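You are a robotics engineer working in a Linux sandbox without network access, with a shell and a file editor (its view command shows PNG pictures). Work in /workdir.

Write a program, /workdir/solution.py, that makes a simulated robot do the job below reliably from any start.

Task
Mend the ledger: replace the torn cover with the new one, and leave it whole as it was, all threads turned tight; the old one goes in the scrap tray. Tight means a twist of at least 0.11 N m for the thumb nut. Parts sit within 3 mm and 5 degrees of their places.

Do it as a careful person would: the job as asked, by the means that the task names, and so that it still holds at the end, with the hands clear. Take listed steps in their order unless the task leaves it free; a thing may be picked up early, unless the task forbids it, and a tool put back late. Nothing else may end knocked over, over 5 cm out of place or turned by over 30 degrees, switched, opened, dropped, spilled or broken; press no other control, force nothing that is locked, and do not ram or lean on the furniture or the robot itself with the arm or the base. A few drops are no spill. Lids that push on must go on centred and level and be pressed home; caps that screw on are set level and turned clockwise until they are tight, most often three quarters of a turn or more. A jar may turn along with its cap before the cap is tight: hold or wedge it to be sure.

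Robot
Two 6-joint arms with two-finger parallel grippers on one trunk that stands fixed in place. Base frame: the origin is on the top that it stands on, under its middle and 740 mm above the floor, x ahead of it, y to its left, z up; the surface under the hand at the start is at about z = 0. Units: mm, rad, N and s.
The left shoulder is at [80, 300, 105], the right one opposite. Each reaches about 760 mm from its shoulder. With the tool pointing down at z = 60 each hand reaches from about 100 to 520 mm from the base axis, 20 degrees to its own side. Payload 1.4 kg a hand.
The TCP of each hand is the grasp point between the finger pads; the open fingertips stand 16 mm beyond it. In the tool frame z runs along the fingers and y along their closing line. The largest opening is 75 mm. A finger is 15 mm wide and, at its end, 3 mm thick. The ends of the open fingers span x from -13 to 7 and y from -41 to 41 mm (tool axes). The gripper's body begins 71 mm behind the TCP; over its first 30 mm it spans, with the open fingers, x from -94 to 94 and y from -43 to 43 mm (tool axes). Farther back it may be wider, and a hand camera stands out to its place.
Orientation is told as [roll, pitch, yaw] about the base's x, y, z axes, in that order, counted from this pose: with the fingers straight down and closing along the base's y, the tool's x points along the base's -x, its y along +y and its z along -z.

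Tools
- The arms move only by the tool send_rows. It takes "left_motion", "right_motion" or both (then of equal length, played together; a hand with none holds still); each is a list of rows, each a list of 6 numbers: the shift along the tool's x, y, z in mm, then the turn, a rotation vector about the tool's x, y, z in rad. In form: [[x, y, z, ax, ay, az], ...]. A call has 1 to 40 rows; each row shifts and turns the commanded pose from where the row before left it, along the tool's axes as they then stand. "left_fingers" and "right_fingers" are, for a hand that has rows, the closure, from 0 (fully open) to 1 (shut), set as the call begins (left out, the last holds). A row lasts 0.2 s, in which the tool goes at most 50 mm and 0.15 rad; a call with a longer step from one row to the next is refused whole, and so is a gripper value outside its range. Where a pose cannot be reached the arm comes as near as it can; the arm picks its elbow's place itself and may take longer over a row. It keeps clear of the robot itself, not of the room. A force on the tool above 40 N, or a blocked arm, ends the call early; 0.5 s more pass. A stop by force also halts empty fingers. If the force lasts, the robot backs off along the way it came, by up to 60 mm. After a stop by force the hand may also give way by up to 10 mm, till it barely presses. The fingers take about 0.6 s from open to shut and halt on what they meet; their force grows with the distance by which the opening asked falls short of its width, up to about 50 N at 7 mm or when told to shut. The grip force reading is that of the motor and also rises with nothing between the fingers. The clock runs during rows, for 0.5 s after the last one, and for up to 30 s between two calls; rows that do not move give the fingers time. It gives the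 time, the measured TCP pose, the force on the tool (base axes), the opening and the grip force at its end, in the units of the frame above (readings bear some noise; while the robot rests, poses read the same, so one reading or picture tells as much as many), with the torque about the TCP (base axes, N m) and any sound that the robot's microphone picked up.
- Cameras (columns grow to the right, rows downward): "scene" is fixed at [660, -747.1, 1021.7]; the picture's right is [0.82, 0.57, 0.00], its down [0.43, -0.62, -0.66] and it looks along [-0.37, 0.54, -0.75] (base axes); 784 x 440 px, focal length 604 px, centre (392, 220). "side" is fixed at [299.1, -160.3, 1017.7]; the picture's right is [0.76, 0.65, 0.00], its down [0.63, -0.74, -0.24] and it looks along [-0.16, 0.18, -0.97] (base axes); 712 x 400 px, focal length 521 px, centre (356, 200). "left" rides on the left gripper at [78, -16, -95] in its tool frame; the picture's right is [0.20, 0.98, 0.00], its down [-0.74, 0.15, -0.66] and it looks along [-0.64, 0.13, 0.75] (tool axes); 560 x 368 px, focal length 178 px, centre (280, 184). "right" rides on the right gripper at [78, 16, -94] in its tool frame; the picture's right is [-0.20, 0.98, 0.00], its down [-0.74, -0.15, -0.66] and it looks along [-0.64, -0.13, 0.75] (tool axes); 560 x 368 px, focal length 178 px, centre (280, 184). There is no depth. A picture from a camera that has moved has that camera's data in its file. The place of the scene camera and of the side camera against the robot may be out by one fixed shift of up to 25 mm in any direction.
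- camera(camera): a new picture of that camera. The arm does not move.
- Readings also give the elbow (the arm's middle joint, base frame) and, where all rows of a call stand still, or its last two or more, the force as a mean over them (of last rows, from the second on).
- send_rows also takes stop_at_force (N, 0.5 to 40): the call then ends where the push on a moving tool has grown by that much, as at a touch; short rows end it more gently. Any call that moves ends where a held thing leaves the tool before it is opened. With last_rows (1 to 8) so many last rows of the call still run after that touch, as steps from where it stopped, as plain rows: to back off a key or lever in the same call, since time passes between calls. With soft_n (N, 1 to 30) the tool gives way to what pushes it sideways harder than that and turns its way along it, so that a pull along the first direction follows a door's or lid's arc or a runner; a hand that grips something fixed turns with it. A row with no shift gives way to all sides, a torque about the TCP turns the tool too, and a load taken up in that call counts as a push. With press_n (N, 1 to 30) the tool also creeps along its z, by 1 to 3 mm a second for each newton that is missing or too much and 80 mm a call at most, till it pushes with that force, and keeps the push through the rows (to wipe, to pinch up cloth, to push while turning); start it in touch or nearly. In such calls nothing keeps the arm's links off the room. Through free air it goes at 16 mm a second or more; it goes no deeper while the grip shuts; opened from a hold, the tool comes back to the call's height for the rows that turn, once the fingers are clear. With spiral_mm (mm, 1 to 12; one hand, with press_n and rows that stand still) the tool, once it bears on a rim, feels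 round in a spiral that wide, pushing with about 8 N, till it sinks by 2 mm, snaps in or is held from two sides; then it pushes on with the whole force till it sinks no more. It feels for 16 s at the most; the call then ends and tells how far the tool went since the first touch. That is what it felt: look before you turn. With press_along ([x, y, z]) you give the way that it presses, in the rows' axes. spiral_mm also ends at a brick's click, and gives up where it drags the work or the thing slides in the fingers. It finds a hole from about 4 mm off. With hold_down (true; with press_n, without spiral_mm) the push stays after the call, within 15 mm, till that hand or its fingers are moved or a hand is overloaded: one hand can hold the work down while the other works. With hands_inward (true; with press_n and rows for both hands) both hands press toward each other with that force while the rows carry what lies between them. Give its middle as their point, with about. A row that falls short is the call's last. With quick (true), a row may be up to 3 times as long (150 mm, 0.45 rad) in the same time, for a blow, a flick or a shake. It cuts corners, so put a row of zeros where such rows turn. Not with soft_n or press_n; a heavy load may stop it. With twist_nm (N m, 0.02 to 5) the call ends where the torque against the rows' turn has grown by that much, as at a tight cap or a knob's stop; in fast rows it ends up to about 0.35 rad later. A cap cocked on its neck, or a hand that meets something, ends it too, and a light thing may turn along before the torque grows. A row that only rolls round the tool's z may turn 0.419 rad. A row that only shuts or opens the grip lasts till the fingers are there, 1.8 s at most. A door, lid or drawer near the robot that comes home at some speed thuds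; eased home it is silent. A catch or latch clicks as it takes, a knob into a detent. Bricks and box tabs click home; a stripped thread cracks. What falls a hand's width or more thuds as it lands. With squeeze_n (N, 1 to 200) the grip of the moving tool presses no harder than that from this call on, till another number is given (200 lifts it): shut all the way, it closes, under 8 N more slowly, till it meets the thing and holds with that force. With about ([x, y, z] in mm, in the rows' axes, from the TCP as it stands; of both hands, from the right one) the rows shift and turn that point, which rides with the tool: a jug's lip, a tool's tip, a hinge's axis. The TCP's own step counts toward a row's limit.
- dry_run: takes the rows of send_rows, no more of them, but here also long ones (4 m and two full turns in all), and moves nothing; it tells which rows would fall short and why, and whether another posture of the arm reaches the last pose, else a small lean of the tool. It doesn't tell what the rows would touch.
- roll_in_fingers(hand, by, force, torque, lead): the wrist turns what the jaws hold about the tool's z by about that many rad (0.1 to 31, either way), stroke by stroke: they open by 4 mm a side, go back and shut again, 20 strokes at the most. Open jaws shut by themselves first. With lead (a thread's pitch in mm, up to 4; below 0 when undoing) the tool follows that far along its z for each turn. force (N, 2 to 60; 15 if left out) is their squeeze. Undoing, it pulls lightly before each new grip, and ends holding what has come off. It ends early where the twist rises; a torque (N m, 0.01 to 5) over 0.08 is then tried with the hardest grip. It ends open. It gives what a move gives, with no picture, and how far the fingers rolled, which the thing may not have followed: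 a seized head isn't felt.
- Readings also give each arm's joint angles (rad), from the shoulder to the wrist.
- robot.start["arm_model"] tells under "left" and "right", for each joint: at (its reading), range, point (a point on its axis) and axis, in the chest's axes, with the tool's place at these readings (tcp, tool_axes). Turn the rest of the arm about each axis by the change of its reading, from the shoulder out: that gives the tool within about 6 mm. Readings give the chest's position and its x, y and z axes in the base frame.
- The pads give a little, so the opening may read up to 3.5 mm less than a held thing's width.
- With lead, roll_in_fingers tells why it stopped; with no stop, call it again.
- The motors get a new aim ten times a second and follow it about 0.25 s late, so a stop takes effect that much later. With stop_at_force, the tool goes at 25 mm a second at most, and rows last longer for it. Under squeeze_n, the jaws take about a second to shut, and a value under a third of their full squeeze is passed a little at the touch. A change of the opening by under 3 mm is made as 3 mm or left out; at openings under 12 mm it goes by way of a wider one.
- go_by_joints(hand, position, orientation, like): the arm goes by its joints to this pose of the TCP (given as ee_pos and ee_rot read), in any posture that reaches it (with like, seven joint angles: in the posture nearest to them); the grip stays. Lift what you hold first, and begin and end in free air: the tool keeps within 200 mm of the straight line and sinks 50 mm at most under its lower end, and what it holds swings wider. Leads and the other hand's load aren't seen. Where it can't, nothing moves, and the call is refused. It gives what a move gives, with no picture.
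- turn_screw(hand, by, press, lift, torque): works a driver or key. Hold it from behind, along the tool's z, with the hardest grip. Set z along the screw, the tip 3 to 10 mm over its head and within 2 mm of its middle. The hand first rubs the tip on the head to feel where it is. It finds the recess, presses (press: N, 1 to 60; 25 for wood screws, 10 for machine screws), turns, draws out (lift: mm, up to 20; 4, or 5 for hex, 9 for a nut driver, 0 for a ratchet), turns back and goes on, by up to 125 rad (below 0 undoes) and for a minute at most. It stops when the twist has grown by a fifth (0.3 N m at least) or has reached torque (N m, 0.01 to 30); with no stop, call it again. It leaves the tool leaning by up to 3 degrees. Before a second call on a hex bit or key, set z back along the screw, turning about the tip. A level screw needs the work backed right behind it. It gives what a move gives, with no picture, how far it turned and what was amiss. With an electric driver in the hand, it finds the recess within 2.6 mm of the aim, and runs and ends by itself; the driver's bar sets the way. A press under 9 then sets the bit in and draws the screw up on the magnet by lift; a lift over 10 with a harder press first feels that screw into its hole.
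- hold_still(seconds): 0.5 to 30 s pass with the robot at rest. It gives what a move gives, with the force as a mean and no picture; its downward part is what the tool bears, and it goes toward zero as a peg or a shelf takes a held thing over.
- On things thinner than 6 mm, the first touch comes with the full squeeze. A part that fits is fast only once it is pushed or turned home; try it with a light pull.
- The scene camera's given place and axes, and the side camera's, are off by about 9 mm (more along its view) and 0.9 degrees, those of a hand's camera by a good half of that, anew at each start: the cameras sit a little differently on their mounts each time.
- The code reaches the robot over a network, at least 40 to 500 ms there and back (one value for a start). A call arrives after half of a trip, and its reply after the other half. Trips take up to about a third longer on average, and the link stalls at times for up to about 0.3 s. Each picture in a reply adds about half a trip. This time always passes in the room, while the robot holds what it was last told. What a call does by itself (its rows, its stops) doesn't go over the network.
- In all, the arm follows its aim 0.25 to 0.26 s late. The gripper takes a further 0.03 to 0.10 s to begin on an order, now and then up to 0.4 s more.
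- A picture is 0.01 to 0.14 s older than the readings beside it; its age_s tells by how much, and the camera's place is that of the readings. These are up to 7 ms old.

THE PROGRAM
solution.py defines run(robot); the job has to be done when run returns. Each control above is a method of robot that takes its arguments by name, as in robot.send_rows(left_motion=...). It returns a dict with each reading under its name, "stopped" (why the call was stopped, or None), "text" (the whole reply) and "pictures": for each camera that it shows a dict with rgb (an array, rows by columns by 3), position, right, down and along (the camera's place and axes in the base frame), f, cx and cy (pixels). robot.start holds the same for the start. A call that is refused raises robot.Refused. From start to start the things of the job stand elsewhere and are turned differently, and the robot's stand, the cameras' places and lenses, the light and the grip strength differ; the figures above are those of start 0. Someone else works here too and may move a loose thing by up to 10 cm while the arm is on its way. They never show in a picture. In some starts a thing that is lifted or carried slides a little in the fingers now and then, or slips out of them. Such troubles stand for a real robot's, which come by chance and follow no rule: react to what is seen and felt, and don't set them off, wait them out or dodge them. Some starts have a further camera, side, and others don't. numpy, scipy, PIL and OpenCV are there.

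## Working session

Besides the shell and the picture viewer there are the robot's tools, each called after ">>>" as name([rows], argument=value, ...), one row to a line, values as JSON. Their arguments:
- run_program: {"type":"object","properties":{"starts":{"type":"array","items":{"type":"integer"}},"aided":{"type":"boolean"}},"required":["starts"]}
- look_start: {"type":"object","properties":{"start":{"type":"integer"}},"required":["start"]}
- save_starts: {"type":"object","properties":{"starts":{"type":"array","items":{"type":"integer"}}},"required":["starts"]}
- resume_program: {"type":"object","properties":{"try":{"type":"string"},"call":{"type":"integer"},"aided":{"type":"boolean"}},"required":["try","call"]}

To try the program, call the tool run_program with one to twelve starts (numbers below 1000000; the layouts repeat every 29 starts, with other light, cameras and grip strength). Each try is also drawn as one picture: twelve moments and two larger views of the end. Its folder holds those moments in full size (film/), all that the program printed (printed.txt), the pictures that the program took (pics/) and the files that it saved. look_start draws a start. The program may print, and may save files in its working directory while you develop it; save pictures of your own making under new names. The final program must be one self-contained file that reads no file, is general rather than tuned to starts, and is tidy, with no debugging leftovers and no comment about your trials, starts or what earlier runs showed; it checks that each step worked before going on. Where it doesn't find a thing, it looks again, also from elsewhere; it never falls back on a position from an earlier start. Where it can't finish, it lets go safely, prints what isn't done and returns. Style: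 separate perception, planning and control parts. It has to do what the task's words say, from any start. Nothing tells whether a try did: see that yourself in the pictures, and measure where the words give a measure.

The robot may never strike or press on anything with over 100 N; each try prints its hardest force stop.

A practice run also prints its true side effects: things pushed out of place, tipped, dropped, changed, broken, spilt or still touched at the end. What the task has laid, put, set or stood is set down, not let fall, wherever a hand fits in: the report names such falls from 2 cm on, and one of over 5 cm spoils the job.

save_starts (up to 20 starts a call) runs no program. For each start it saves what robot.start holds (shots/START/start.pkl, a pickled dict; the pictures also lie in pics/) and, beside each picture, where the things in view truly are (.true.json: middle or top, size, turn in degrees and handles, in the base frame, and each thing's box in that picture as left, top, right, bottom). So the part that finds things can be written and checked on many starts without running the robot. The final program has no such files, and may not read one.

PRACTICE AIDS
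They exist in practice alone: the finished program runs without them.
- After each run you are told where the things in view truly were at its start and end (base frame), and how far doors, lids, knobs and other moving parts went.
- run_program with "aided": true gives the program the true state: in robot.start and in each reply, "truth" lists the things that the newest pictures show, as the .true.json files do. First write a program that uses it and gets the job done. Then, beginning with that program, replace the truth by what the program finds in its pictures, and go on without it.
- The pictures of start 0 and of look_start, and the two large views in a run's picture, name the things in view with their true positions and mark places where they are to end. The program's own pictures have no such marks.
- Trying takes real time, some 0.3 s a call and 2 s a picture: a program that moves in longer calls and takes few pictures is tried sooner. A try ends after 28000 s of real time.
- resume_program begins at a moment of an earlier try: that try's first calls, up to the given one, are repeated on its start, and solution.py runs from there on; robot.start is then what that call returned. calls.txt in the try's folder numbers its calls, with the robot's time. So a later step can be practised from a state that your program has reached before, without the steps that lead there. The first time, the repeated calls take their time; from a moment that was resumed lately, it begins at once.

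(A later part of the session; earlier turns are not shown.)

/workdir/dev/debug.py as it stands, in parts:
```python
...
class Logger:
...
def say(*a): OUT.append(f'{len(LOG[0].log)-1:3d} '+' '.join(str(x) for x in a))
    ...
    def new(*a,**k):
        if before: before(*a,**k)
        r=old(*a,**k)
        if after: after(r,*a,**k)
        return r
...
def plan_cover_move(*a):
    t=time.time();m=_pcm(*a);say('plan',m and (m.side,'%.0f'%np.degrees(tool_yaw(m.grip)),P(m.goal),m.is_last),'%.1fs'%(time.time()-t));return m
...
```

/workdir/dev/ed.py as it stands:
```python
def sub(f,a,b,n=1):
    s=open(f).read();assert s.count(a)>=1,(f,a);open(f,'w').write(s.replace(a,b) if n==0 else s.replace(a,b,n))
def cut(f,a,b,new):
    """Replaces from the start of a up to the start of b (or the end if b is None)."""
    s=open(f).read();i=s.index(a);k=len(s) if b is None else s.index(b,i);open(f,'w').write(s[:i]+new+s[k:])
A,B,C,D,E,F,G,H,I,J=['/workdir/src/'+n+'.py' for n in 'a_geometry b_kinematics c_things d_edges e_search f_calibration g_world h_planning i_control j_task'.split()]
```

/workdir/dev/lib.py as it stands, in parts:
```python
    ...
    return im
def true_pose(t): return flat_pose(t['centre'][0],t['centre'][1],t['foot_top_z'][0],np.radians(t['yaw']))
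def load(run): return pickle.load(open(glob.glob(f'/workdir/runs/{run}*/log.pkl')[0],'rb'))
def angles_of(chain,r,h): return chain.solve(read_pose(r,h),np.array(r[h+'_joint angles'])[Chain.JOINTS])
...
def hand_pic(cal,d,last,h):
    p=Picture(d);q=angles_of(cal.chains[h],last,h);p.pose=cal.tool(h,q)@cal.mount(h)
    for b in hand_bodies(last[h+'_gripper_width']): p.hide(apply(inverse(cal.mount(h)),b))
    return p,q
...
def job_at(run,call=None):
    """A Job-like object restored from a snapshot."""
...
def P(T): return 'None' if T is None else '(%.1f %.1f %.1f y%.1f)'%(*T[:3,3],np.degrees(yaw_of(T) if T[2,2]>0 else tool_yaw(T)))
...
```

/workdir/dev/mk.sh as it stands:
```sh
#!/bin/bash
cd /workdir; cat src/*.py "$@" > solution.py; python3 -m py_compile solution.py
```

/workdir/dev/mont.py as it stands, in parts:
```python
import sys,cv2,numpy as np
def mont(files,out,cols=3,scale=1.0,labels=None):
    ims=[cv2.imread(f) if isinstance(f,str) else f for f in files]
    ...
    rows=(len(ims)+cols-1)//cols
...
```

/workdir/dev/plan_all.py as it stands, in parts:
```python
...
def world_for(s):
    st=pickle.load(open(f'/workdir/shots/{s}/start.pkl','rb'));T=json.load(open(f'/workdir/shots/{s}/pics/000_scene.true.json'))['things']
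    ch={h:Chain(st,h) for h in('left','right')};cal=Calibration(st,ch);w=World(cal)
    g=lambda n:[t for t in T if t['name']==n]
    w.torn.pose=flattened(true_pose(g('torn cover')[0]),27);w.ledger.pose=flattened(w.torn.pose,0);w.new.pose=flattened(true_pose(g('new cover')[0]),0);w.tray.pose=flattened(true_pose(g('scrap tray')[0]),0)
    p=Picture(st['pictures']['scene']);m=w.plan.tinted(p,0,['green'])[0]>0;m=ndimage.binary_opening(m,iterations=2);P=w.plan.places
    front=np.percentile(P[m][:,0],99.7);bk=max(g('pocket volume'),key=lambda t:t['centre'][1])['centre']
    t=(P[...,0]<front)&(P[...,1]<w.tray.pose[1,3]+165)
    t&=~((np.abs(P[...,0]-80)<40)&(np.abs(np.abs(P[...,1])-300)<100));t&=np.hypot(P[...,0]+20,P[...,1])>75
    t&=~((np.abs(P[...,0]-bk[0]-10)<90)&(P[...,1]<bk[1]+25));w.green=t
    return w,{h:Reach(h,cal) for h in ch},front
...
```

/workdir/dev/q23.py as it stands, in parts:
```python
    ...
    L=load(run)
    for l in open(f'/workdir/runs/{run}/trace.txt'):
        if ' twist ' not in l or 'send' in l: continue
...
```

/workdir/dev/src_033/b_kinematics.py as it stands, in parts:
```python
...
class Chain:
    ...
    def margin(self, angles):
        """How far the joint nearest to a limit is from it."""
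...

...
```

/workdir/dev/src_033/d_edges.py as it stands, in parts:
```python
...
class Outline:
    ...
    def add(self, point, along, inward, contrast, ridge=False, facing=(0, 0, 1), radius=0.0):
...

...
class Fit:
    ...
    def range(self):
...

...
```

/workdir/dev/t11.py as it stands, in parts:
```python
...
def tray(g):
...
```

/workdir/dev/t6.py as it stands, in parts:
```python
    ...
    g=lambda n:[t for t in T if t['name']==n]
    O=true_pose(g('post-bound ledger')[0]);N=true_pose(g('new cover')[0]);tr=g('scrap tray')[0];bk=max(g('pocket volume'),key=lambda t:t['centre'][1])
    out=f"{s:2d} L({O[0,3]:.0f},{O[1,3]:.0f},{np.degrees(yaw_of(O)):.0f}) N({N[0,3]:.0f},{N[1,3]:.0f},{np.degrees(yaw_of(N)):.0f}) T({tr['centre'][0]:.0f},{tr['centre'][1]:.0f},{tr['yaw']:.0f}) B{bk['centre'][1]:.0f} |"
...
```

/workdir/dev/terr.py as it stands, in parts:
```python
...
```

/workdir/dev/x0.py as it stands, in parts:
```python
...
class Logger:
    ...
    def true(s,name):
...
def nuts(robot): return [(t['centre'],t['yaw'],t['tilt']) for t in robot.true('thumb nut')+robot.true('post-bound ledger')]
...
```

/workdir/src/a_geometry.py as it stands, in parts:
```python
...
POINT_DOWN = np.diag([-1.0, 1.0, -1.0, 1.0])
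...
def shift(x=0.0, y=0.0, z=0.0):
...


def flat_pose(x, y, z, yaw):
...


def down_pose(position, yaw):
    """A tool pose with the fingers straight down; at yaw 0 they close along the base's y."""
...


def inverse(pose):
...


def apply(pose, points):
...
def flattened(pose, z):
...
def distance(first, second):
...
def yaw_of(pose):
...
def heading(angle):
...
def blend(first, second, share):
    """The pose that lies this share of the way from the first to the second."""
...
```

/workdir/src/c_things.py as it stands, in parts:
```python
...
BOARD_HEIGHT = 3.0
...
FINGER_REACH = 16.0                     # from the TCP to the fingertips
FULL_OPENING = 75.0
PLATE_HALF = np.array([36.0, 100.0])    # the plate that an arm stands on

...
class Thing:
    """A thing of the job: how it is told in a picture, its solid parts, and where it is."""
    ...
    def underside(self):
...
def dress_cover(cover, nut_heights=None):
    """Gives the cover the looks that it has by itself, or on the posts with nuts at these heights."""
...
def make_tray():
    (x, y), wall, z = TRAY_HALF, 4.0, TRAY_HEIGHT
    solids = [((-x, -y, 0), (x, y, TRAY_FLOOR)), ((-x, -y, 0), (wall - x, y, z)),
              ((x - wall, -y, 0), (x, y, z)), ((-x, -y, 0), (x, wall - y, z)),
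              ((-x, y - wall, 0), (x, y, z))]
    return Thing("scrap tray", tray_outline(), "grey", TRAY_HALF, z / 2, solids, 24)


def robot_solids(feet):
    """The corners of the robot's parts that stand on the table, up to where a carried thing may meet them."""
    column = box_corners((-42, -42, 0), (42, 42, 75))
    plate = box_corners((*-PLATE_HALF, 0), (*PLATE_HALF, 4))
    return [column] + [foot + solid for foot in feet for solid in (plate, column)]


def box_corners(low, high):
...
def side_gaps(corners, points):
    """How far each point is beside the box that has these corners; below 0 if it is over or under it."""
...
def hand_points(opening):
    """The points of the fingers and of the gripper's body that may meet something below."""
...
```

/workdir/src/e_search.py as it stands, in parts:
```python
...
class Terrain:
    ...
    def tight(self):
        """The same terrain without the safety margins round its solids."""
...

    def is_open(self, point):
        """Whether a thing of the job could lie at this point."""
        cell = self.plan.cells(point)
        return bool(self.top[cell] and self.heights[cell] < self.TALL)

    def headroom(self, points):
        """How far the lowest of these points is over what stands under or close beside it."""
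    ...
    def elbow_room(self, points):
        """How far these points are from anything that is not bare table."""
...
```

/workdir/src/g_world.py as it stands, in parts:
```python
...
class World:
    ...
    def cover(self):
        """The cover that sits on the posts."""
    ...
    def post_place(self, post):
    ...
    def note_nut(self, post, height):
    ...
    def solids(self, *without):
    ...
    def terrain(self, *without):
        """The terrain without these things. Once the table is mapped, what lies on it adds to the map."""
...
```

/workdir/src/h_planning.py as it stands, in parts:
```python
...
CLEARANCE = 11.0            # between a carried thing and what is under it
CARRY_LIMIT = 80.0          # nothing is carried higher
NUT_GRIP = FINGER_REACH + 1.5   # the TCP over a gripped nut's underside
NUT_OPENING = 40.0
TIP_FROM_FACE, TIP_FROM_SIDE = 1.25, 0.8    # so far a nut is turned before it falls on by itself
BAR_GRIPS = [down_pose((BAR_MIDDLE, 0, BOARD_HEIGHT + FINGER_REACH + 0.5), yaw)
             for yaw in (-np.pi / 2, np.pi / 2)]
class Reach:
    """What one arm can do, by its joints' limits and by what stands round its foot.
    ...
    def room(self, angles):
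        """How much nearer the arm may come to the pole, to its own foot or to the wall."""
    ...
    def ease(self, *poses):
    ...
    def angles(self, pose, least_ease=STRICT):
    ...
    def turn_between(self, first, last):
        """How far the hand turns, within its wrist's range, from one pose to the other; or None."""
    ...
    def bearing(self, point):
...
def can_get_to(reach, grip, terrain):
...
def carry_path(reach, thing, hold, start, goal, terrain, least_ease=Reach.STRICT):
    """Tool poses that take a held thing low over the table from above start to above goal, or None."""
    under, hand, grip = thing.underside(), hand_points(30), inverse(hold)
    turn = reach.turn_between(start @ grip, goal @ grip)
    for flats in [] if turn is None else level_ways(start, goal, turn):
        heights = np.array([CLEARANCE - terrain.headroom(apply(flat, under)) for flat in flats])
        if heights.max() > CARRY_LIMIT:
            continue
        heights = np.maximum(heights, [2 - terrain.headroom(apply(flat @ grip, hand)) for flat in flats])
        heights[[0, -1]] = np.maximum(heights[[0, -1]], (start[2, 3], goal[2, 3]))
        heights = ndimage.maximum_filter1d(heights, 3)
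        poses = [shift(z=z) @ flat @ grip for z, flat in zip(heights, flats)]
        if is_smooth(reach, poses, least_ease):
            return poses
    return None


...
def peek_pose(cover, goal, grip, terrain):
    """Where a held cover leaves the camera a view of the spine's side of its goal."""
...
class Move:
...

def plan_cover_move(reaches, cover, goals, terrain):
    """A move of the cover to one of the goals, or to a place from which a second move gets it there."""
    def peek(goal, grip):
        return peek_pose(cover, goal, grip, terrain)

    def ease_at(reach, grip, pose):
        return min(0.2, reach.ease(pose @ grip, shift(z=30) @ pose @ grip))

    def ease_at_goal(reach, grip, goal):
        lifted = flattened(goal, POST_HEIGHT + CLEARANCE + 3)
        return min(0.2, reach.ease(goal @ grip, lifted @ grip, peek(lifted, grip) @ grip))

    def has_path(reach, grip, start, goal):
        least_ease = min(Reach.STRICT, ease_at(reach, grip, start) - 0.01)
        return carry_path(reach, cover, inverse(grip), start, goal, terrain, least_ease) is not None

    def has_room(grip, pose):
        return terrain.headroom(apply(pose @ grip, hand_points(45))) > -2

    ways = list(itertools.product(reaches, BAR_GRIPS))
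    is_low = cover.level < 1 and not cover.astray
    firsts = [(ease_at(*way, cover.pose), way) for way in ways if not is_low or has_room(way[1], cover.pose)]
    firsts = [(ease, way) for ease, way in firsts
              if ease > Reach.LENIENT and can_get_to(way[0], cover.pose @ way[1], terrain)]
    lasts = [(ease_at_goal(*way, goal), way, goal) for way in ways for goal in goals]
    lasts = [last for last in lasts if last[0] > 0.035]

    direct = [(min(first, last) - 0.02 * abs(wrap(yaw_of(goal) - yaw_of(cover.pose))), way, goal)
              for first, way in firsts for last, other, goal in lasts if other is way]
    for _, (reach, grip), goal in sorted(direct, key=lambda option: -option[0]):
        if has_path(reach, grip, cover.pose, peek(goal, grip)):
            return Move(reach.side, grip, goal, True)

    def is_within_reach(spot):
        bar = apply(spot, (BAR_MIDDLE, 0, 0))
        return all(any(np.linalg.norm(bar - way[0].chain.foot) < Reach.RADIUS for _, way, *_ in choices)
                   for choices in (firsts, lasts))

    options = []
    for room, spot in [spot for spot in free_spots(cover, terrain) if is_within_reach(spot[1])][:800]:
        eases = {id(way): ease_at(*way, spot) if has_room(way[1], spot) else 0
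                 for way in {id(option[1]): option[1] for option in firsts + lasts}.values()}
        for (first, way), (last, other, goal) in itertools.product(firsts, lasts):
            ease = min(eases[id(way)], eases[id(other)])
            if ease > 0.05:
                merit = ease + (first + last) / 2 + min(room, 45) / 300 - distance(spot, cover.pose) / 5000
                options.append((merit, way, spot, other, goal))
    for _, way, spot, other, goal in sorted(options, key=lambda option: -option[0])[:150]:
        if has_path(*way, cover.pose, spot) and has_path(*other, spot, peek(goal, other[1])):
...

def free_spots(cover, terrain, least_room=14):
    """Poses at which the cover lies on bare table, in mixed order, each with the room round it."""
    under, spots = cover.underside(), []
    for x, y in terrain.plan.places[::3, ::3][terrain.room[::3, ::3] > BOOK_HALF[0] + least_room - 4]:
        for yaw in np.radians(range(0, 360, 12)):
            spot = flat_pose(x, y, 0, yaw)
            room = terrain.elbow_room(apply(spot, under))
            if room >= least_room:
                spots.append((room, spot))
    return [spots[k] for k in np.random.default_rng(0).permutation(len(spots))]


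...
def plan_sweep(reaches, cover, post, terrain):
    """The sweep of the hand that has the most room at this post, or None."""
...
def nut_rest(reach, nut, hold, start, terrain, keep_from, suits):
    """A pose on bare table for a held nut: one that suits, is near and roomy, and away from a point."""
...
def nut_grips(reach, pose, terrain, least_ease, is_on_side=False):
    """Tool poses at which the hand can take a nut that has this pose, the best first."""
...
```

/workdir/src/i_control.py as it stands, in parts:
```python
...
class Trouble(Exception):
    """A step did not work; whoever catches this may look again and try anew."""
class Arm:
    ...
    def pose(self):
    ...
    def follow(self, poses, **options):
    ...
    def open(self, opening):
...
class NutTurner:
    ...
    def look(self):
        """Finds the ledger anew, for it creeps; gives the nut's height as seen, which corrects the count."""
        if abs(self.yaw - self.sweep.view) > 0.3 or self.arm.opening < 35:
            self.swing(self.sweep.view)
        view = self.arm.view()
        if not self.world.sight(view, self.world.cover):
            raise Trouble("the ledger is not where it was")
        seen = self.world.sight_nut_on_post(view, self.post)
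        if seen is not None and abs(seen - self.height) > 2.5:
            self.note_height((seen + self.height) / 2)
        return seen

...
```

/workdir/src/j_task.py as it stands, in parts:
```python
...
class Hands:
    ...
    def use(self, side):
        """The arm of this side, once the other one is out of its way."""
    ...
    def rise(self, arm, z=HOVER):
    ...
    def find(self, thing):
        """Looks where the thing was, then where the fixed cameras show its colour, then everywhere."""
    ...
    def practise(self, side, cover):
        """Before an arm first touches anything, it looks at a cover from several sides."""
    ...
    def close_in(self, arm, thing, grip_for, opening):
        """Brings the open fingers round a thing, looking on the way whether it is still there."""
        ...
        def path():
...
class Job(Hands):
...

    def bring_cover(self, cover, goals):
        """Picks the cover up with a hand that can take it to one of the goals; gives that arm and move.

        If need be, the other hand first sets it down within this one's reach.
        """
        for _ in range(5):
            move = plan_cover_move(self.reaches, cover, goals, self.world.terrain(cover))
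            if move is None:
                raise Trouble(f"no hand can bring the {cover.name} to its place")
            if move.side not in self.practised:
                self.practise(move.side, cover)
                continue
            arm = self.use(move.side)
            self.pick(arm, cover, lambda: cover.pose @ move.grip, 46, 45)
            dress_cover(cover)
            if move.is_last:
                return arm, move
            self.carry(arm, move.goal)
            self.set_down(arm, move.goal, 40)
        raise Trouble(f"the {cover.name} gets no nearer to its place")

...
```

```bash
cd /workdir/dev; cat > q32.py <<'E'
from lib import *
j=job_at('037_start56',198);w=j.world;c=w.new;T=w.terrain(c)
goal=flattened(w.ledger.pose,27)
for r in j.reaches:
    for g in BAR_GRIPS:
        t=c.pose@g;a=r.calibration.angles(r.side,t)
        print(r.side,P(t),'ease',r.ease(t,shift(z=30)@t),None if a is None else (r.chain.margin(a),r.room(a),a),'room',T.headroom(apply(t,hand_points(45))),'get',can_get_to(r,t,T))
        l=flattened(goal,60);print('   goal',r.ease(goal@g,l@g,peek_pose(c,l,g,T)@g))
        for le in(.015,-.025,-.05): print('   path',le,carry_path(r,c,inverse(g),c.pose,peek_pose(c,goal,g,T),T,le) is not None)
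print(len(free_spots(c,T)),T.headroom(apply(c.pose,c.underside())),T.tight().headroom(apply(c.pose,c.underside())))
E
python q32.py; K=-1 python terr.py 037_start56
```

```text
left (216.2 -264.5 19.5 y3.5) ease -1.0 None room 3.5 get False
   goal 0.22493434650998834
   path 0.015 False
   path -0.025 False
   path -0.05 False
left (216.2 -264.5 19.5 y-176.5) ease -1.0 None room 3.5 get False
   goal 0.22683525633105986
   path 0.015 False
   path -0.025 False
   path -0.05 False
right (216.2 -264.5 19.5 y3.5) ease 0.08841056443949903 (0.6439698256946764, np.float64(17.682112887899805), array([ 0.21, -0.19,  2.41,  0.85,  1.55,  0.16])) room 3.5 get True
   goal 0.17983506732784982
   path 0.015 False
   path -0.025 False
   path -0.05 False
right (216.2 -264.5 19.5 y-176.5) ease -0.8178546479478146 (-0.8171627216267017, np.float64(0.23661287839567535), array([ 0.31, -0.61,  2.65,  1.03,  1.54, -2.88])) room 3.5 get False
   goal -0.3239883576443545
   path 0.015 False
   path -0.025 False
   path -0.05 False
1672 -75.0 0.0
```

View /workdir/view/m.png

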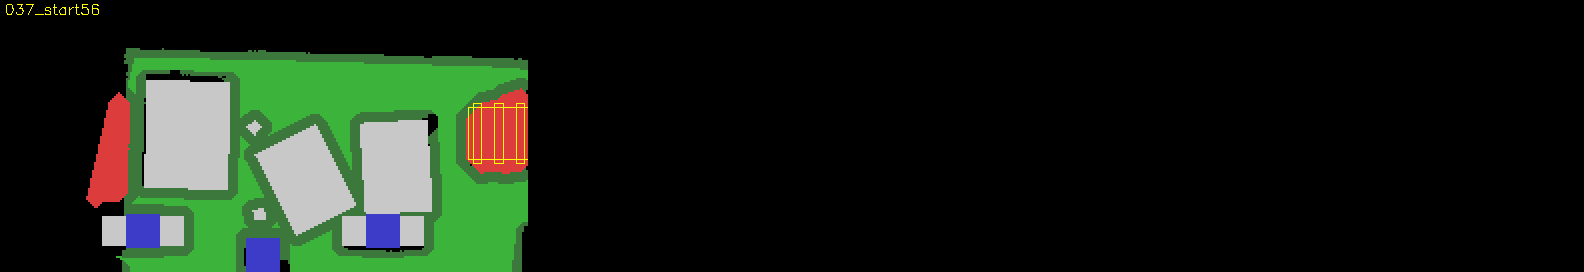

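View /workdir/runs/037_start56/film.png

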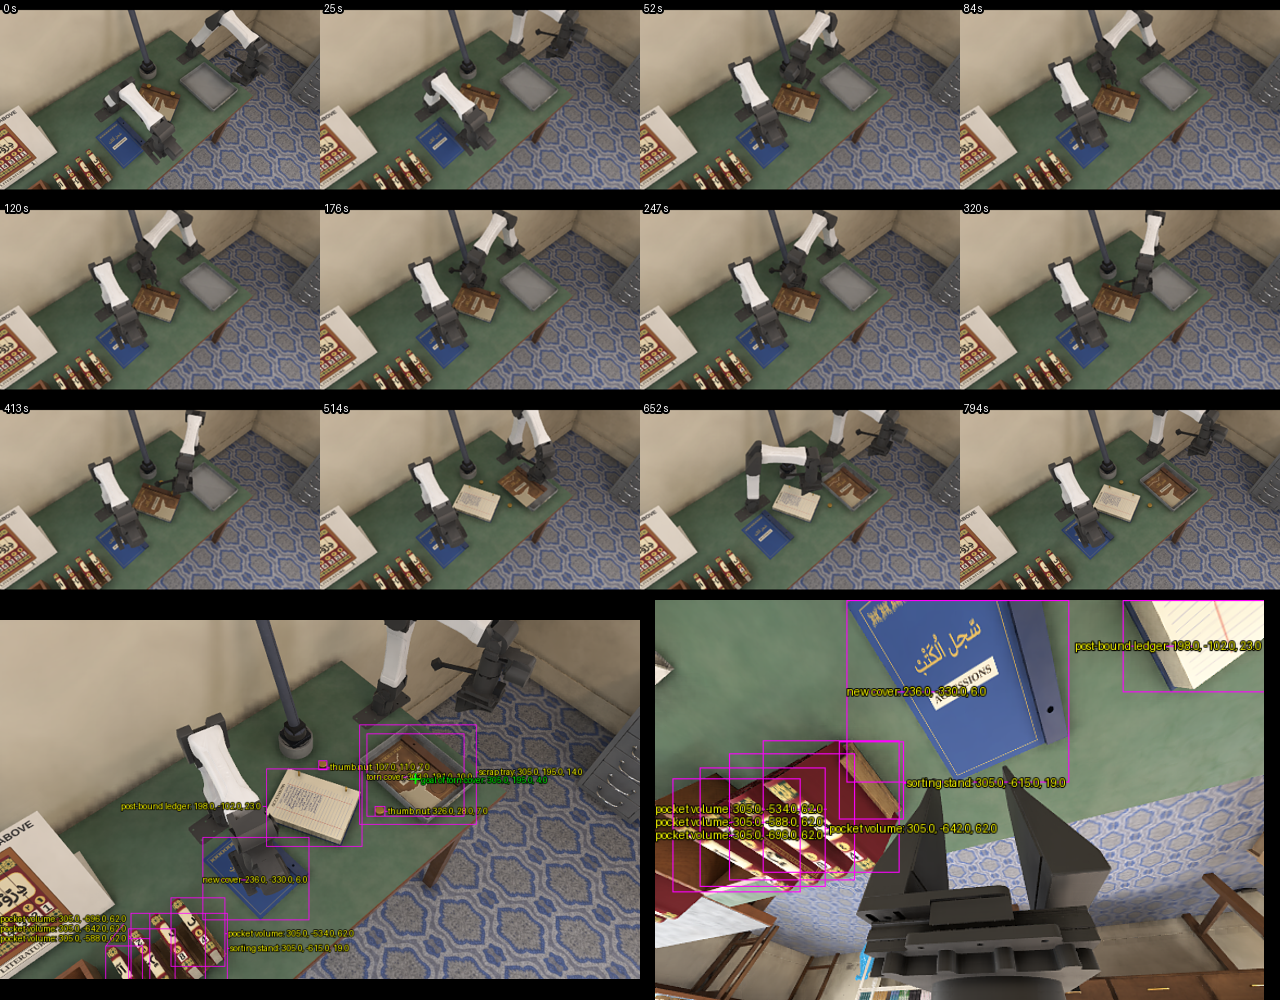

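```bash
cd /workdir; cat > /tmp/e6.py <<'E'
import sys;sys.path.insert(0,'dev')
from ed import *
sub(E,'''    def is_open(self, point):''','''    def cleared(self, faces, least_height):
        """The same terrain with nothing of this height on these faces, each given by points on it."""
        terrain = copy.copy(self)
        within = ndimage.binary_dilation(sum(map(self.plan.footprint, faces)))
        terrain.padded = np.where(within & (self.padded > least_height), 0, self.padded)
        return terrain

    def is_open(self, point):''')
sub(H,'''    turn = reach.turn_between(start @ grip, goal @ grip)
''','''    terrain = terrain.cleared([apply(end, under) for end in (start, goal)], CARRY_LIMIT - CLEARANCE)
    turn = reach.turn_between(start @ grip, goal @ grip)
''')
E
python /tmp/e6.py; cd dev; python q32.py | sed -n 11,15p; cat > plan_moved.py <<'E'
"""Plans the new cover's moves after random shifts."""
from plan_all import *
def setup(s):
    w,R,front=world_for(s);rs=list(R.values())
    for post in(0,1):
        k=plan_sweep(rs,w.cover,post,w.terrain());w.note_nut(post,None);hold=shift(z=NUT_GRIP)@POINT_DOWN
        start=down_pose((*w.post_place(post)[:2],51+NUT_GRIP),k.high)@hold
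        w.nuts[post].pose=nut_rest(R[k.side],w.nuts[post],hold,start,T:=w.terrain(),w.new.pose[:2,3],lambda f:next(nut_grips(R[k.side],f,T,.12),None) is not None)
    dress_cover(w.torn);w.torn.pose=w.tray.pose@shift(z=4);w.torn.level=4
    return w,rs,front
def moves(w,s,front,n):
    rng=np.random.default_rng(s);T=w.terrain(w.new);out=[];st=json.load(open(f'/workdir/shots/{s}/pics/000_scene.true.json'))['things']
    stand=[t for t in st if t['name']=='sorting stand'][0];sb=apply(true_pose(stand),box_corners((-stand['size'][0]/2,-stand['size'][1]/2,0),(stand['size'][0]/2,stand['size'][1]/2,50)))
    for _ in range(400):
        p=shift(*heading(rng.uniform(0,6.28))*rng.uniform(50,100))@w.new.pose@flat_pose(0,0,0,rng.normal(0,.03));u=apply(p,w.new.underside())
        if u[:,0].max()<front+10 and min(side_gaps(b,u).min() for b in T.solids+[sb])>0: out.append(p)
        if len(out)==n: break
    return out
def job(s):
    w,rs,front=setup(s);out=f'{s:2d} {P(w.new.pose)}';lain=w.lain.copy()
    for p in moves(w,s,front,8):
        w.lain=lain.copy();w.new.pose=p;o='';t=time.time()
        for n in range(4):
            m=plan_cover_move(rs,w.new,[flattened(w.ledger.pose,27)],w.terrain(w.new))
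            if m is None: o+='FAIL'+P(w.new.pose);break
            w.new.pose=m.goal;o+=m.side[0].upper()
            if m.is_last: break
        out+=' '+o
    return out
if __name__=='__main__':
    from multiprocessing import Pool
    with Pool(2) as Q:
        for l in Q.imap(job,[int(a) for a in sys.argv[1:]] or range(29)): print(l,flush=True)
E
time python plan_moved.py
```

```text
right (216.2 -264.5 19.5 y3.5) ease 0.08841056443949903 (0.6439698256946764, np.float64(17.682112887899805), array([ 0.21, -0.19,  2.41,  0.85,  1.55,  0.16])) room 3.5 get True
   goal 0.17983506732784982
   path 0.015 True
   path -0.025 True
   path -0.05 True
 0 (252.0 -244.0 0.0 y-20.0) RL RL RL RL RL RL RL RL
 1 (282.0 -294.0 0.0 y77.0) R R FAIL(239.1 -215.5 0.0 y76.2) FAIL(300.2 -233.6 0.0 y77.0) FAIL(268.0 -221.1 0.0 y78.7) FAIL(272.3 -236.8 0.0 y77.4) R R
 2 (238.0 -128.0 0.0 y-119.0) LL RL FAIL(143.7 -134.4 0.0 y-118.3) FAIL(218.7 -179.9 0.0 y-121.6) FAIL(158.7 -136.2 0.0 y-120.9) L RL L
 3 (279.0 -272.0 0.0 y161.0) R FAIL(231.4 -298.9 0.0 y160.6) FAIL(221.5 -264.3 0.0 y159.5) R R R R R
 4 (288.0 -268.0 0.0 y-21.0) RL FAIL(220.8 -196.0 0.0 y-19.1) RL RL RL RL RL RL
 5 (336.0 -324.0 0.0 y1.0) R R R R R R R R
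 6 (287.0 -247.0 0.0 y131.0) L RL RL RL RL L RL L
 7 (297.0 -221.0 0.0 y-124.0) RL FAIL(294.1 -275.5 0.0 y-122.5) FAIL(253.7 -251.6 0.0 y-123.9) RL RL RL FAIL(355.3 -280.3 0.0 y-124.2) FAIL(351.5 -301.6 0.0 y-124.6)
 8 (278.0 -323.0 0.0 y-172.0) R FAIL(214.6 -296.8 0.0 y-170.4) FAIL(216.5 -314.7 0.0 y-172.1) R FAIL(222.5 -293.7 0.0 y-169.5) R R FAIL(214.7 -272.7 0.0 y-169.3)
 9 (273.0 -309.0 0.0 y45.0) R R R R R R R R
10 (244.0 -195.0 0.0 y97.0) RL L RL RL L RL L L
11 (279.0 -271.0 0.0 y173.0) RL RL RL RL RL FAIL(216.5 -257.8 0.0 y171.7) RL RL
12 (282.0 -265.0 0.0 y74.0) R R FAIL(278.8 -205.7 0.0 y75.1) R R FAIL(299.1 -210.9 0.0 y73.6) FAIL(269.6 -205.2 0.0 y73.1) R
13 (270.0 -308.0 0.0 y108.0) R R R R R R R R
14 (328.0 -194.0 0.0 y30.0) R R R R R R R R
15 (274.0 -251.0 0.0 y87.0) RL RL RL RL RL RL L L
16 (302.0 -238.0 0.0 y90.0) R R R R R R R R
17 (312.0 -334.0 0.0 y24.0) R R R R R R R R
18 (224.0 -163.0 0.0 y86.0) L FAIL(309.5 -114.1 0.0 y87.6) FAIL(271.2 -117.3 0.0 y87.8) RL L RL L RL
19 (283.0 -216.0 0.0 y42.0) RL RL RL RL RL RL RL RL
20 (280.0 -255.0 0.0 y116.0) R L L R R L R L
21 (228.0 -138.0 0.0 y-17.0) RL RL RL RL RL FAIL(303.2 -178.9 0.0 y-18.8) L RL
22 (281.0 -277.0 0.0 y174.0) RR R FAIL(205.4 -304.3 0.0 y176.1) FAIL(215.2 -267.5 0.0 y176.7) R R RR FAIL(221.5 -315.0 0.0 y176.0)
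23 (264.0 -289.0 0.0 y-86.0) FAIL(235.5 -366.0 0.0 y-86.1) R R R FAIL(220.2 -352.5 0.0 y-86.6) R R FAIL(319.3 -368.7 0.0 y-86.1)
24 (281.0 -291.0 0.0 y23.0) R R R R R R R R
25 (283.0 -293.0 0.0 y56.0) R R R R R R R R
26 (268.0 -268.0 0.0 y177.0) FAIL(206.4 -264.6 0.0 y179.0) RL RL FAIL(200.5 -251.0 0.0 y175.0) FAIL(204.9 -255.9 0.0 y175.4) RL FAIL(190.4 -260.7 0.0 y176.3) FAIL(205.4 -272.0 0.0 y177.2)
27 (253.0 -378.0 0.0 y93.0) R R R R R R R R
28 (274.0 -261.0 0.0 y51.0) R R R R R R R RR
real	3m24.709s
user	6m34.388s
sys	0m0.372s
```

```bash
cd /workdir/dev; cat > q33.py <<'E'
from lib import *
import os,re
seen=set()
for d in sorted(glob.glob('/workdir/runs/0*_start*')):
    if not os.path.exists(d+'/log.pkl') or not os.path.exists(d+'/trace.txt'): continue
    tr=open(d+'/trace.txt').read()
    if 'is not where it was' not in tr: continue
    L=pickle.load(open(d+'/log.pkl','rb'));last={};opening={};T={}
    for i,(n,k,r) in enumerate(L):
        for h in('left','right'):
            if h+'_gripper_width' in r: opening[h]=r[h+'_gripper_width']
            if opening.get(h,75)<32: last={}
        now={}
        for t in r.get('truth') or []: now.setdefault(t['name'],[]).append(t);T[t['name']]=t
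        for name,ts in now.items():
            if name in last and name!='pocket volume' and len(ts)==len(last[name]) and min(opening.values())>32:
                for t in ts:
                    a=min(last[name],key=lambda a:np.hypot(*np.subtract(a['centre'],t['centre'])[:2]));dd=np.subtract(t['centre'],a['centre'])[:2]
                    key=(d.split('start')[1],name)
                    if 15<np.hypot(*dd)<130 and key not in seen and t['foot_top_z'][0]<2 and a['foot_top_z'][0]<2:
                        seen.add(key);g={}
                        u=apply(true_pose(t),Thing('',None,'',np.array(t['size'][:2])/2,0,[],0).underside())
                        for o in('post-bound ledger','sorting stand','scrap tray','new cover'):
                            if o in T and o!=name: s=T[o];g[o[-6:]]=round(side_gaps(apply(true_pose(s),box_corners((-s['size'][0]/2,-s['size'][1]/2,0),(s['size'][0]/2,s['size'][1]/2,9))),u).min())
                        print(os.path.basename(d),i,name,a['centre'][:2],a['yaw'],'->',t['centre'][:2],t['yaw'],'%.0f'%np.hypot(*dd),g,'minx %.0f maxx %.0f'%(u[:,0].min(),u[:,0].max()))
            last[name]=ts
E
python q33.py
```

```text
Traceback (most recent call last):
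  File "/workdir/dev/q33.py", line 18, in <module>
    a=min(last[name],key=lambda a:np.hypot(*np.subtract(a['centre'],t['centre'])[:2]));dd=np.subtract(t['centre'],a['centre'])[:2]
  File "/workdir/dev/q33.py", line 18, in <lambda>
    a=min(last[name],key=lambda a:np.hypot(*np.subtract(a['centre'],t['centre'])[:2]));dd=np.subtract(t['centre'],a['centre'])[:2]
                                                        ~^^^^^^^^^^
KeyError: 'centre'
```

```bash
cd /workdir/dev; sed -i "s/for t in r.get('truth') or \[\]: now/for t in [t for t in r.get('truth') or [] if 'centre' in t and 'foot_top_z' in t]: now/" q33.py; python q33.py; grep -l "not where it was" ../runs/*/printed.txt | wc -l
```

```text
012_start4 186 new cover [264.0, -197.0] 108.0 -> [243.0, -269.0] 108.0 75 {'ledger': 100, ' stand': 80, 'p tray': 298} minx 111 maxx 375
020_start26 203 new cover [261.0, -214.0] 95.0 -> [335.0, -195.0] 95.0 76 {'ledger': 20, ' stand': 126, 'p tray': 296} minx 216 maxx 454
020_start3 179 new cover [279.0, -272.0] 161.0 -> [344.0, -331.0] 161.0 88 {'ledger': 99, ' stand': 18, 'p tray': 340} minx 229 maxx 459
020_start7 377 post-bound ledger [362.0, 41.0] 120.0 -> [387.0, 37.0] 138.0 25 {' stand': 311, 'p tray': 17, ' cover': -75} minx 250 maxx 524
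023_start1 305 thumb nut [378.0, 79.0] 106.0 -> [436.0, 72.0] 105.0 58 {'ledger': 79, ' stand': 520, 'p tray': 56, ' cover': 80} minx 421 maxx 451
027_start15 234 thumb nut [162.0, 128.0] 97.0 -> [122.0, 171.0] 96.0 59 {'ledger': 76, ' stand': 570, 'p tray': 37, ' cover': 76} minx 109 maxx 135
027_start19 308 thumb nut [472.0, 178.0] 118.0 -> [477.0, 256.0] 130.0 78 {'ledger': 100, ' stand': 652, 'p tray': 23, ' cover': 101} minx 460 maxx 494
027_start21 210 new cover [225.0, -123.0] 59.0 -> [298.0, -141.0] 60.0 75 {'ledger': 63, ' stand': 44, 'p tray': 306} minx 159 maxx 437
027_start24 276 thumb nut [104.0, 105.0] 102.0 -> [44.0, 154.0] 99.0 77 {'ledger': 104, ' stand': 653, 'p tray': 115, ' cover': 100} minx 30 maxx 58
036_start42 176 new cover [270.0, -308.0] 108.0 -> [316.0, -323.0] 109.0 48 {'ledger': 70, ' stand': 25, 'p tray': 351} minx 183 maxx 449
036_start47 201 new cover [224.0, -163.0] 86.0 -> [272.0, -224.0] 85.0 78 {'ledger': 105, ' stand': 48, 'p tray': 375} minx 153 maxx 391
036_start51 282 thumb nut [411.0, 87.0] 124.0 -> [417.0, 21.0] 132.0 66 {'ledger': 31, ' stand': 467, 'p tray': 105, ' cover': 33} minx 400 maxx 434
037_start54 203 new cover [283.0, -293.0] 56.0 -> [299.0, -352.0] 56.0 61 {'ledger': 101, ' stand': 29, 'p tray': 313} minx 160 maxx 438
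037_start56 185 new cover [253.0, -378.0] 93.0 -> [236.0, -330.0] 95.0 51 {'ledger': 23, ' stand': 93, 'p tray': 331} minx 117 maxx 355
037_start61 280 thumb nut [380.0, 102.0] 124.0 -> [436.0, 76.0] 131.0 62 {'ledger': 19, ' stand': 522, 'p tray': 50, ' cover': 19} minx 419 maxx 453
037_start62 234 thumb nut [116.0, 78.0] 81.0 -> [57.0, 139.0] 81.0 85 {'ledger': 105, ' stand': 588, 'p tray': 52, ' cover': 104} minx 43 maxx 71
32
```

```bash
cd /workdir/dev; cat > /tmp/e7.py <<'E'
import sys;sys.path.insert(0,'/workdir/dev')
from ed import *
f='/workdir/dev/plan_moved.py'
sub(f,"min(side_gaps(b,u).min() for b in T.solids+[sb])>0:","min(side_gaps(b,u).min() for b in w.solids(w.new)+[sb])>16 and min(side_gaps(b,u).min() for b in w.robot_solids)>-6:")
sub(f,"if m is None: o+='FAIL'+P(w.new.pose);break","if m is None: o+='\\n      FAIL'+P(w.new.pose)+why(w,rs)+'\\n     ';break")
sub(f,"def job(s):","""def why(w,rs):
    c=w.new;T=w.terrain(c);o=''
    for r in rs:
        for g in BAR_GRIPS:
            t=c.pose@g;e=r.ease(t,shift(z=30)@t)
            if e>-.3: a=r.calibration.angles(r.side,t);o+=' %s: ease %.2f (joint %.2f) room %.0f tight %.0f get %d;'%(r.side,e,r.chain.margin(a),T.headroom(apply(t,hand_points(45))),T.tight().headroom(apply(t,hand_points(45))),can_get_to(r,t,T))
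    return o
def job(s):""")
sub(f,"front,8)","front,10)")
E
python /tmp/e7.py; time python plan_moved.py | grep -v '^ *$' | grep -E "FAIL|^ ?[0-9]+ \("
```

```text
 0 (252.0 -244.0 0.0 y-20.0) RL RL RL RL RL RL RL RL RL RL
 1 (282.0 -294.0 0.0 y77.0) R R 
      FAIL(272.3 -236.8 0.0 y77.4) left: ease -0.11 (joint -0.11) room -24 tight 4 get 0; right: ease 0.38 (joint 0.64) room -24 tight 4 get 1; right: ease -0.21 (joint -0.21) room -24 tight 4 get 0;
      FAIL(295.1 -238.9 0.0 y76.9) right: ease 0.41 (joint 0.62) room -24 tight 4 get 1; right: ease -0.27 (joint -0.27) room -24 tight 4 get 0;
 2 (238.0 -128.0 0.0 y-119.0) LL RL 
      FAIL(143.7 -134.4 0.0 y-118.3) left: ease -0.03 (joint -0.03) room -0 tight -0 get 0; right: ease -0.12 (joint 0.44) room -0 tight -0 get 1; right: ease -0.09 (joint 0.43) room -0 tight -0 get 1;
      FAIL(158.7 -136.2 0.0 y-120.9) left: ease -0.10 (joint -0.10) room -0 tight 4 get 0; right: ease -0.06 (joint 0.45) room -0 tight 4 get 1; right: ease -0.03 (joint 0.45) room -0 tight 4 get 1;
      FAIL(141.2 -130.3 0.0 y-119.0) left: ease -0.04 (joint -0.04) room -0 tight -0 get 0; right: ease -0.13 (joint 0.45) room -0 tight -0 get 1; right: ease -0.11 (joint 0.43) room -0 tight -0 get 1;
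 3 (279.0 -272.0 0.0 y161.0) 
      FAIL(231.4 -298.9 0.0 y160.6) right: ease -0.04 (joint 0.46) room 4 tight 4 get 1; right: ease -0.16 (joint 0.34) room 4 tight 4 get 0;
      FAIL(221.5 -264.3 0.0 y159.5) right: ease -0.08 (joint 0.50) room 4 tight 4 get 1; right: ease -0.20 (joint -0.09) room 4 tight 4 get 0;
      FAIL(222.6 -292.1 0.0 y158.0) right: ease -0.04 (joint 0.46) room 4 tight 4 get 1; right: ease -0.22 (joint 0.19) room 4 tight 4 get 0;
      FAIL(219.6 -282.4 0.0 y159.6) right: ease -0.04 (joint 0.47) room 4 tight 4 get 1; right: ease -0.24 (joint 0.13) room 4 tight 4 get 0;
 4 (288.0 -268.0 0.0 y-21.0) RL RL RL RL RL RL RL RL RL RL
 5 (336.0 -324.0 0.0 y1.0) R R R R R R R R R R
 6 (287.0 -247.0 0.0 y131.0) L RL RL RL RL L RL L RL L
 7 (297.0 -221.0 0.0 y-124.0) RL RL 
      FAIL(253.7 -251.6 0.0 y-123.9) right: ease 0.18 (joint 0.63) room -31 tight 3 get 1;
      FAIL(355.3 -280.3 0.0 y-124.2) right: ease 0.42 (joint 0.64) room -31 tight -31 get 1;
      FAIL(245.1 -245.2 0.0 y-121.4) right: ease 0.14 (joint 0.61) room -31 tight 3 get 1;
      FAIL(358.1 -275.8 0.0 y-125.9) right: ease 0.42 (joint 0.64) room -31 tight -31 get 1;
 8 (278.0 -323.0 0.0 y-172.0) R 
      FAIL(214.6 -296.8 0.0 y-170.4) right: ease -0.15 (joint 0.35) room -16 tight 4 get 0; right: ease -0.15 (joint 0.40) room -16 tight 4 get 0;
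      FAIL(216.5 -314.7 0.0 y-172.1) right: ease -0.19 (joint 0.34) room -16 tight 4 get 0; right: ease -0.13 (joint 0.41) room -16 tight 4 get 1;
      FAIL(222.5 -293.7 0.0 y-169.5) right: ease -0.11 (joint 0.37) room 4 tight 4 get 0; right: ease -0.11 (joint 0.41) room 4 tight 4 get 1;
      FAIL(214.7 -272.7 0.0 y-169.3) right: ease -0.11 (joint 0.38) room -16 tight 4 get 1; right: ease -0.12 (joint 0.38) room -16 tight 4 get 0;
      FAIL(194.8 -301.6 0.0 y-176.2) right: ease -0.23 (joint 0.29) room -72 tight -72 get 0; right: ease -0.24 (joint 0.34) room -72 tight -72 get 0;
 9 (273.0 -309.0 0.0 y45.0) R R R R R R R R R R
10 (244.0 -195.0 0.0 y97.0) RL L RL RL L RL L L L L
11 (279.0 -271.0 0.0 y173.0) RL RL RL RL RL 
      FAIL(216.5 -257.8 0.0 y171.7) right: ease -0.06 (joint 0.46) room -16 tight 4 get 1; right: ease -0.22 (joint 0.24) room 4 tight 4 get 0;
12 (282.0 -265.0 0.0 y74.0) R R R R R R R R R R
13 (270.0 -308.0 0.0 y108.0) 
      FAIL(232.1 -340.8 0.0 y107.1) right: ease -0.04 (joint 0.63) room 3 tight 3 get 1;
14 (328.0 -194.0 0.0 y30.0) R R R R R R R R R R
15 (274.0 -251.0 0.0 y87.0) RL RL RL RL RL L L L L RL
16 (302.0 -238.0 0.0 y90.0) R R R R R R R R R R
17 (312.0 -334.0 0.0 y24.0) R R R R R R R R R R
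18 (224.0 -163.0 0.0 y86.0) L RL L RL L RL RL RL L RL
19 (283.0 -216.0 0.0 y42.0) RL RL RL RL RL RL RL RL RL RL
20 (280.0 -255.0 0.0 y116.0) R R R R L R R R L R
21 (228.0 -138.0 0.0 y-17.0) RL RL RL L RL RL L RL RL L
22 (281.0 -277.0 0.0 y174.0) 
      FAIL(205.4 -304.3 0.0 y176.1) right: ease -0.18 (joint 0.37) room -72 tight -16 get 0; right: ease -0.17 (joint 0.34) room -72 tight -16 get 0;
      FAIL(215.2 -267.5 0.0 y176.7) right: ease -0.12 (joint 0.42) room -16 tight 4 get 1; right: ease -0.21 (joint 0.34) room -16 tight 4 get 0;
      FAIL(192.2 -290.6 0.0 y172.4) right: ease -0.26 (joint 0.37) room -72 tight -72 get 0; right: ease -0.26 (joint 0.23) room -72 tight -72 get 0;
      FAIL(221.5 -315.0 0.0 y176.0) right: ease -0.09 (joint 0.38) room -16 tight 4 get 0; right: ease -0.10 (joint 0.39) room 4 tight 4 get 0;
      FAIL(202.3 -303.1 0.0 y174.7) right: ease -0.21 (joint 0.37) room -72 tight -16 get 0; right: ease -0.20 (joint 0.32) room -72 tight -16 get 0;
      FAIL(218.4 -326.3 0.0 y176.7) right: ease -0.14 (joint 0.37) room -16 tight 4 get 0; right: ease -0.12 (joint 0.40) room -16 tight 4 get 1;
      FAIL(221.1 -265.1 0.0 y174.6) right: ease -0.08 (joint 0.44) room -16 tight 4 get 1; right: ease -0.19 (joint 0.36) room 4 tight 4 get 0;
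23 (264.0 -289.0 0.0 y-86.0) R R R 
      FAIL(220.2 -352.5 0.0 y-86.6) right: ease -0.22 (joint -0.22) room -114 tight -86 get 0; right: ease 0.30 (joint 0.65) room -114 tight -114 get 1;
      FAIL(311.3 -347.1 0.0 y-88.8) right: ease 0.41 (joint 0.62) room -114 tight -58 get 1;
      FAIL(275.7 -346.1 0.0 y-88.8) right: ease 0.37 (joint 0.64) room -114 tight -58 get 1;
24 (281.0 -291.0 0.0 y23.0) R R R R R R R R R R
25 (283.0 -293.0 0.0 y56.0) R R R R R R R R R R
26 (268.0 -268.0 0.0 y177.0) 
      FAIL(206.4 -264.6 0.0 y179.0) right: ease -0.16 (joint 0.41) room -72 tight -16 get 1; right: ease -0.25 (joint 0.30) room -72 tight 3 get 0;
      FAIL(200.5 -251.0 0.0 y175.0) right: ease -0.11 (joint 0.43) room -72 tight 3 get 1; right: ease -0.28 (joint 0.23) room -72 tight 3 get 0;
      FAIL(204.9 -255.9 0.0 y175.4) right: ease -0.12 (joint 0.43) room -72 tight -16 get 1; right: ease -0.27 (joint 0.28) room -72 tight 3 get 0;
      FAIL(190.4 -260.7 0.0 y176.3) right: ease -0.18 (joint 0.40) room -72 tight -72 get 1;
      FAIL(205.4 -272.0 0.0 y177.2) right: ease -0.18 (joint 0.40) room -72 tight -16 get 1; right: ease -0.25 (joint 0.30) room -72 tight 3 get 0;
27 (253.0 -378.0 0.0 y93.0) R R R R R R R R R R
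28 (274.0 -261.0 0.0 y51.0) R R R R R R R R R R
real	3m46.529s
user	7m24.479s
sys	0m0.407s
```

```bash
cd /workdir; cat > /tmp/e8.py <<'E'
import sys;sys.path.insert(0,'dev')
from ed import *
sub(H,'''def plan_cover_move(reaches''','''def ease_at(reach, grip, pose):
    """The arm's ease in taking up or putting down a thing that has this pose."""
    return min(0.2, reach.ease(pose @ grip, shift(z=30) @ pose @ grip))


def has_room(tool, terrain):
    return terrain.headroom(apply(tool, hand_points(BAR_OPENING))) > -2


def plan_cover_move(reaches''')
sub(H,'''    def ease_at(reach, grip, pose):
        return min(0.2, reach.ease(pose @ grip, shift(z=30) @ pose @ grip))

''','')
sub(H,'''    def has_room(grip, pose):
        return terrain.headroom(apply(pose @ grip, hand_points(45))) > -2

''','')
sub(H,'''    firsts = [(ease_at(*way, cover.pose), way) for way in ways if not is_low or has_room(way[1], cover.pose)]
''','''    firsts = [(ease_at(*way, cover.pose), way) for way in ways
              if not is_low or has_room(cover.pose @ way[1], terrain)]
''')
sub(H,'has_room(way[1], spot)','has_room(spot @ way[1], terrain)')
sub(H,'NUT_OPENING = 40.0\n','NUT_OPENING, BAR_OPENING = 40.0, 46.0\n')
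sub(H,'''def free_spots(''','''def plan_slide(reaches, cover, terrain):
    """A slide by the fingertips, over bare table, to where a hand can take the cover's bar; or None."""
    def merit(goal):
        way = np.vstack([apply(blend(cover.pose, goal, share), under) for share in (0.3, 0.6, 1)])
        if terrain.tight().headroom(way) < -PLATE_HEIGHT or not all(map(terrain.is_open, way)):
            return -1
        eases = [ease_at(reach, grip, goal) for reach in reaches for grip in BAR_GRIPS
                 if has_room(goal @ grip, terrain)]
        room = terrain.elbow_room(apply(goal, under))
        return max(eases, default=-1) + min(room, 25) / 250 - distance(goal, cover.pose) / 1500

    if cover.pose[2, 3] > 2.5:
        return None
    under = cover.underside()
    goals = [shift(*length * heading(k * np.pi / 8)) @ flattened(cover.pose, 0)
             for length in (25, 45, 70, 100) for k in range(16)]
    goal = max(goals, key=merit)
    places = [(x, y, BOARD_HEIGHT + FINGER_REACH) for x, y in ((15, 0), (15, 50), (15, -50), (-35, 30))]
    for place, reach, roll in itertools.product(places, reaches, (0, 0.7, -0.7, 1.4, -1.4)):
        grip = down_pose(place, reach.bearing(goal[:3, 3]) + roll - yaw_of(goal))
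        if (all(ease_at(reach, grip, end) > Reach.STRICT and has_room(end @ grip, terrain)
                for end in (cover.pose, goal)) and can_get_to(reach, cover.pose @ grip, terrain)):
            return Move(reach.side, grip, goal, False) if merit(goal) > 0 else None
    return None


def free_spots(''')
sub(C,'''PLATE_HALF = np.array([36.0, 100.0])    # the plate that an arm stands on''','''PLATE_HALF, PLATE_HEIGHT = np.array([36.0, 100.0]), 4.0     # the plate that an arm stands on''')
sub(C,'(*PLATE_HALF, 4))','(*PLATE_HALF, PLATE_HEIGHT))')
sub(J,'''            if move is None:
                raise Trouble(f"no hand can bring the {cover.name} to its place")
''','''            if move is None:
                self.slide_cover(cover)
                continue
''')
sub(J,'move.grip, 46, 45)','move.grip, BAR_OPENING, 45)')
sub(J,'''        If need be, the other hand first sets it down within this one's reach.
        """
        for _ in range(5):''','''        If need be, it is first slid out of a corner, or set down within this hand's reach.
        """
        for _ in range(6):''')
sub(J,'''    def bring_cover(self''','''    def slide_cover(self, cover):
        """Presses the fingertips on a cover whose bar no hand can take, and slides it into the open."""
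        move = plan_slide(self.reaches, cover, self.world.terrain(cover))
        if move is None:
            raise Trouble(f"no hand can bring the {cover.name} to its place")
        self.practise(move.side, cover)
        arm = self.use(move.side)
        self.close_in(arm, cover, lambda: cover.pose @ move.grip, BAR_OPENING)
        start, cover.landmark = cover.pose, None
        arm.follow([shift(z=-8) @ blend(start, move.goal, share) @ move.grip for share in (0, 0.5, 1)],
                   stride=4, rest=1)
        cover.pose = move.goal
        self.rise(arm)
        if not self.look(arm, cover) or distance(cover.pose, start) < 8:
            raise Trouble(f"the {cover.name} did not slide as it should")

    def bring_cover(self''')
f='/workdir/dev/plan_moved.py'
sub(f,"            if m is None: o+=","            if m is None: m=plan_slide(rs,w.new,w.terrain(w.new));o+='~'\n            if m is None: o+=")
sub(f,"range(4)","range(5)")
sub(f,"        out+=' '+o","        out+=' '+o+('' if m is None or m.is_last else 'FAIL')")
E
python /tmp/e8.py; cd dev; time python plan_moved.py 1 2 3 7 8 11 13 22 23 26 | grep -v '^ *$' 
```

```text
 1 (282.0 -294.0 0.0 y77.0) R R ~RR R R R R R R ~RR
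 2 (238.0 -128.0 0.0 y-119.0) LL RL ~LRL ~LRL L L RL RL ~LRL RL
 3 (279.0 -272.0 0.0 y161.0) ~RR ~RR R R R R R R ~RR ~RR
 7 (297.0 -221.0 0.0 y-124.0) RL RL ~RRL RL ~RRL ~RRL ~RRL RL RL RL
 8 (278.0 -323.0 0.0 y-172.0) R ~RR ~RR R ~RR R R ~RR R ~RR
11 (279.0 -271.0 0.0 y173.0) RL RL RL RL RL ~RRL RL RL RL RL
13 (270.0 -308.0 0.0 y108.0) ~RR R R R R R R R R R
22 (281.0 -277.0 0.0 y174.0) ~RR ~RR ~RR ~RR ~RR R R R ~RR ~RR
23 (264.0 -289.0 0.0 y-86.0) R R R ~RR R ~RR R R R ~RR
26 (268.0 -268.0 0.0 y177.0) ~RRL ~RRL ~RRL RL ~RRL ~RRL RL RL RL RL
real	2m0.527s
user	3m34.519s
sys	0m0.251s
```

```bash
cd /workdir; cat > dev/res.py <<'E'
RESUME=('037_start56',188)
VERBOSE=True
def hook(job):
    global VERBOSE
    w=job.world;job.find(w.new)
    m=plan_slide(job.reaches,w.new,w.terrain(w.new));say('slide',m.side,P(m.goal),P(m.grip))
    job.slide_cover(w.new);VERBOSE=False
HOOK[0]=hook
STOP[0]=lambda job,st: st[0].__name__=='put_nut_on'
E
dev/mk.sh dev/debug.py dev/res.py
```

```text
(no output)
```

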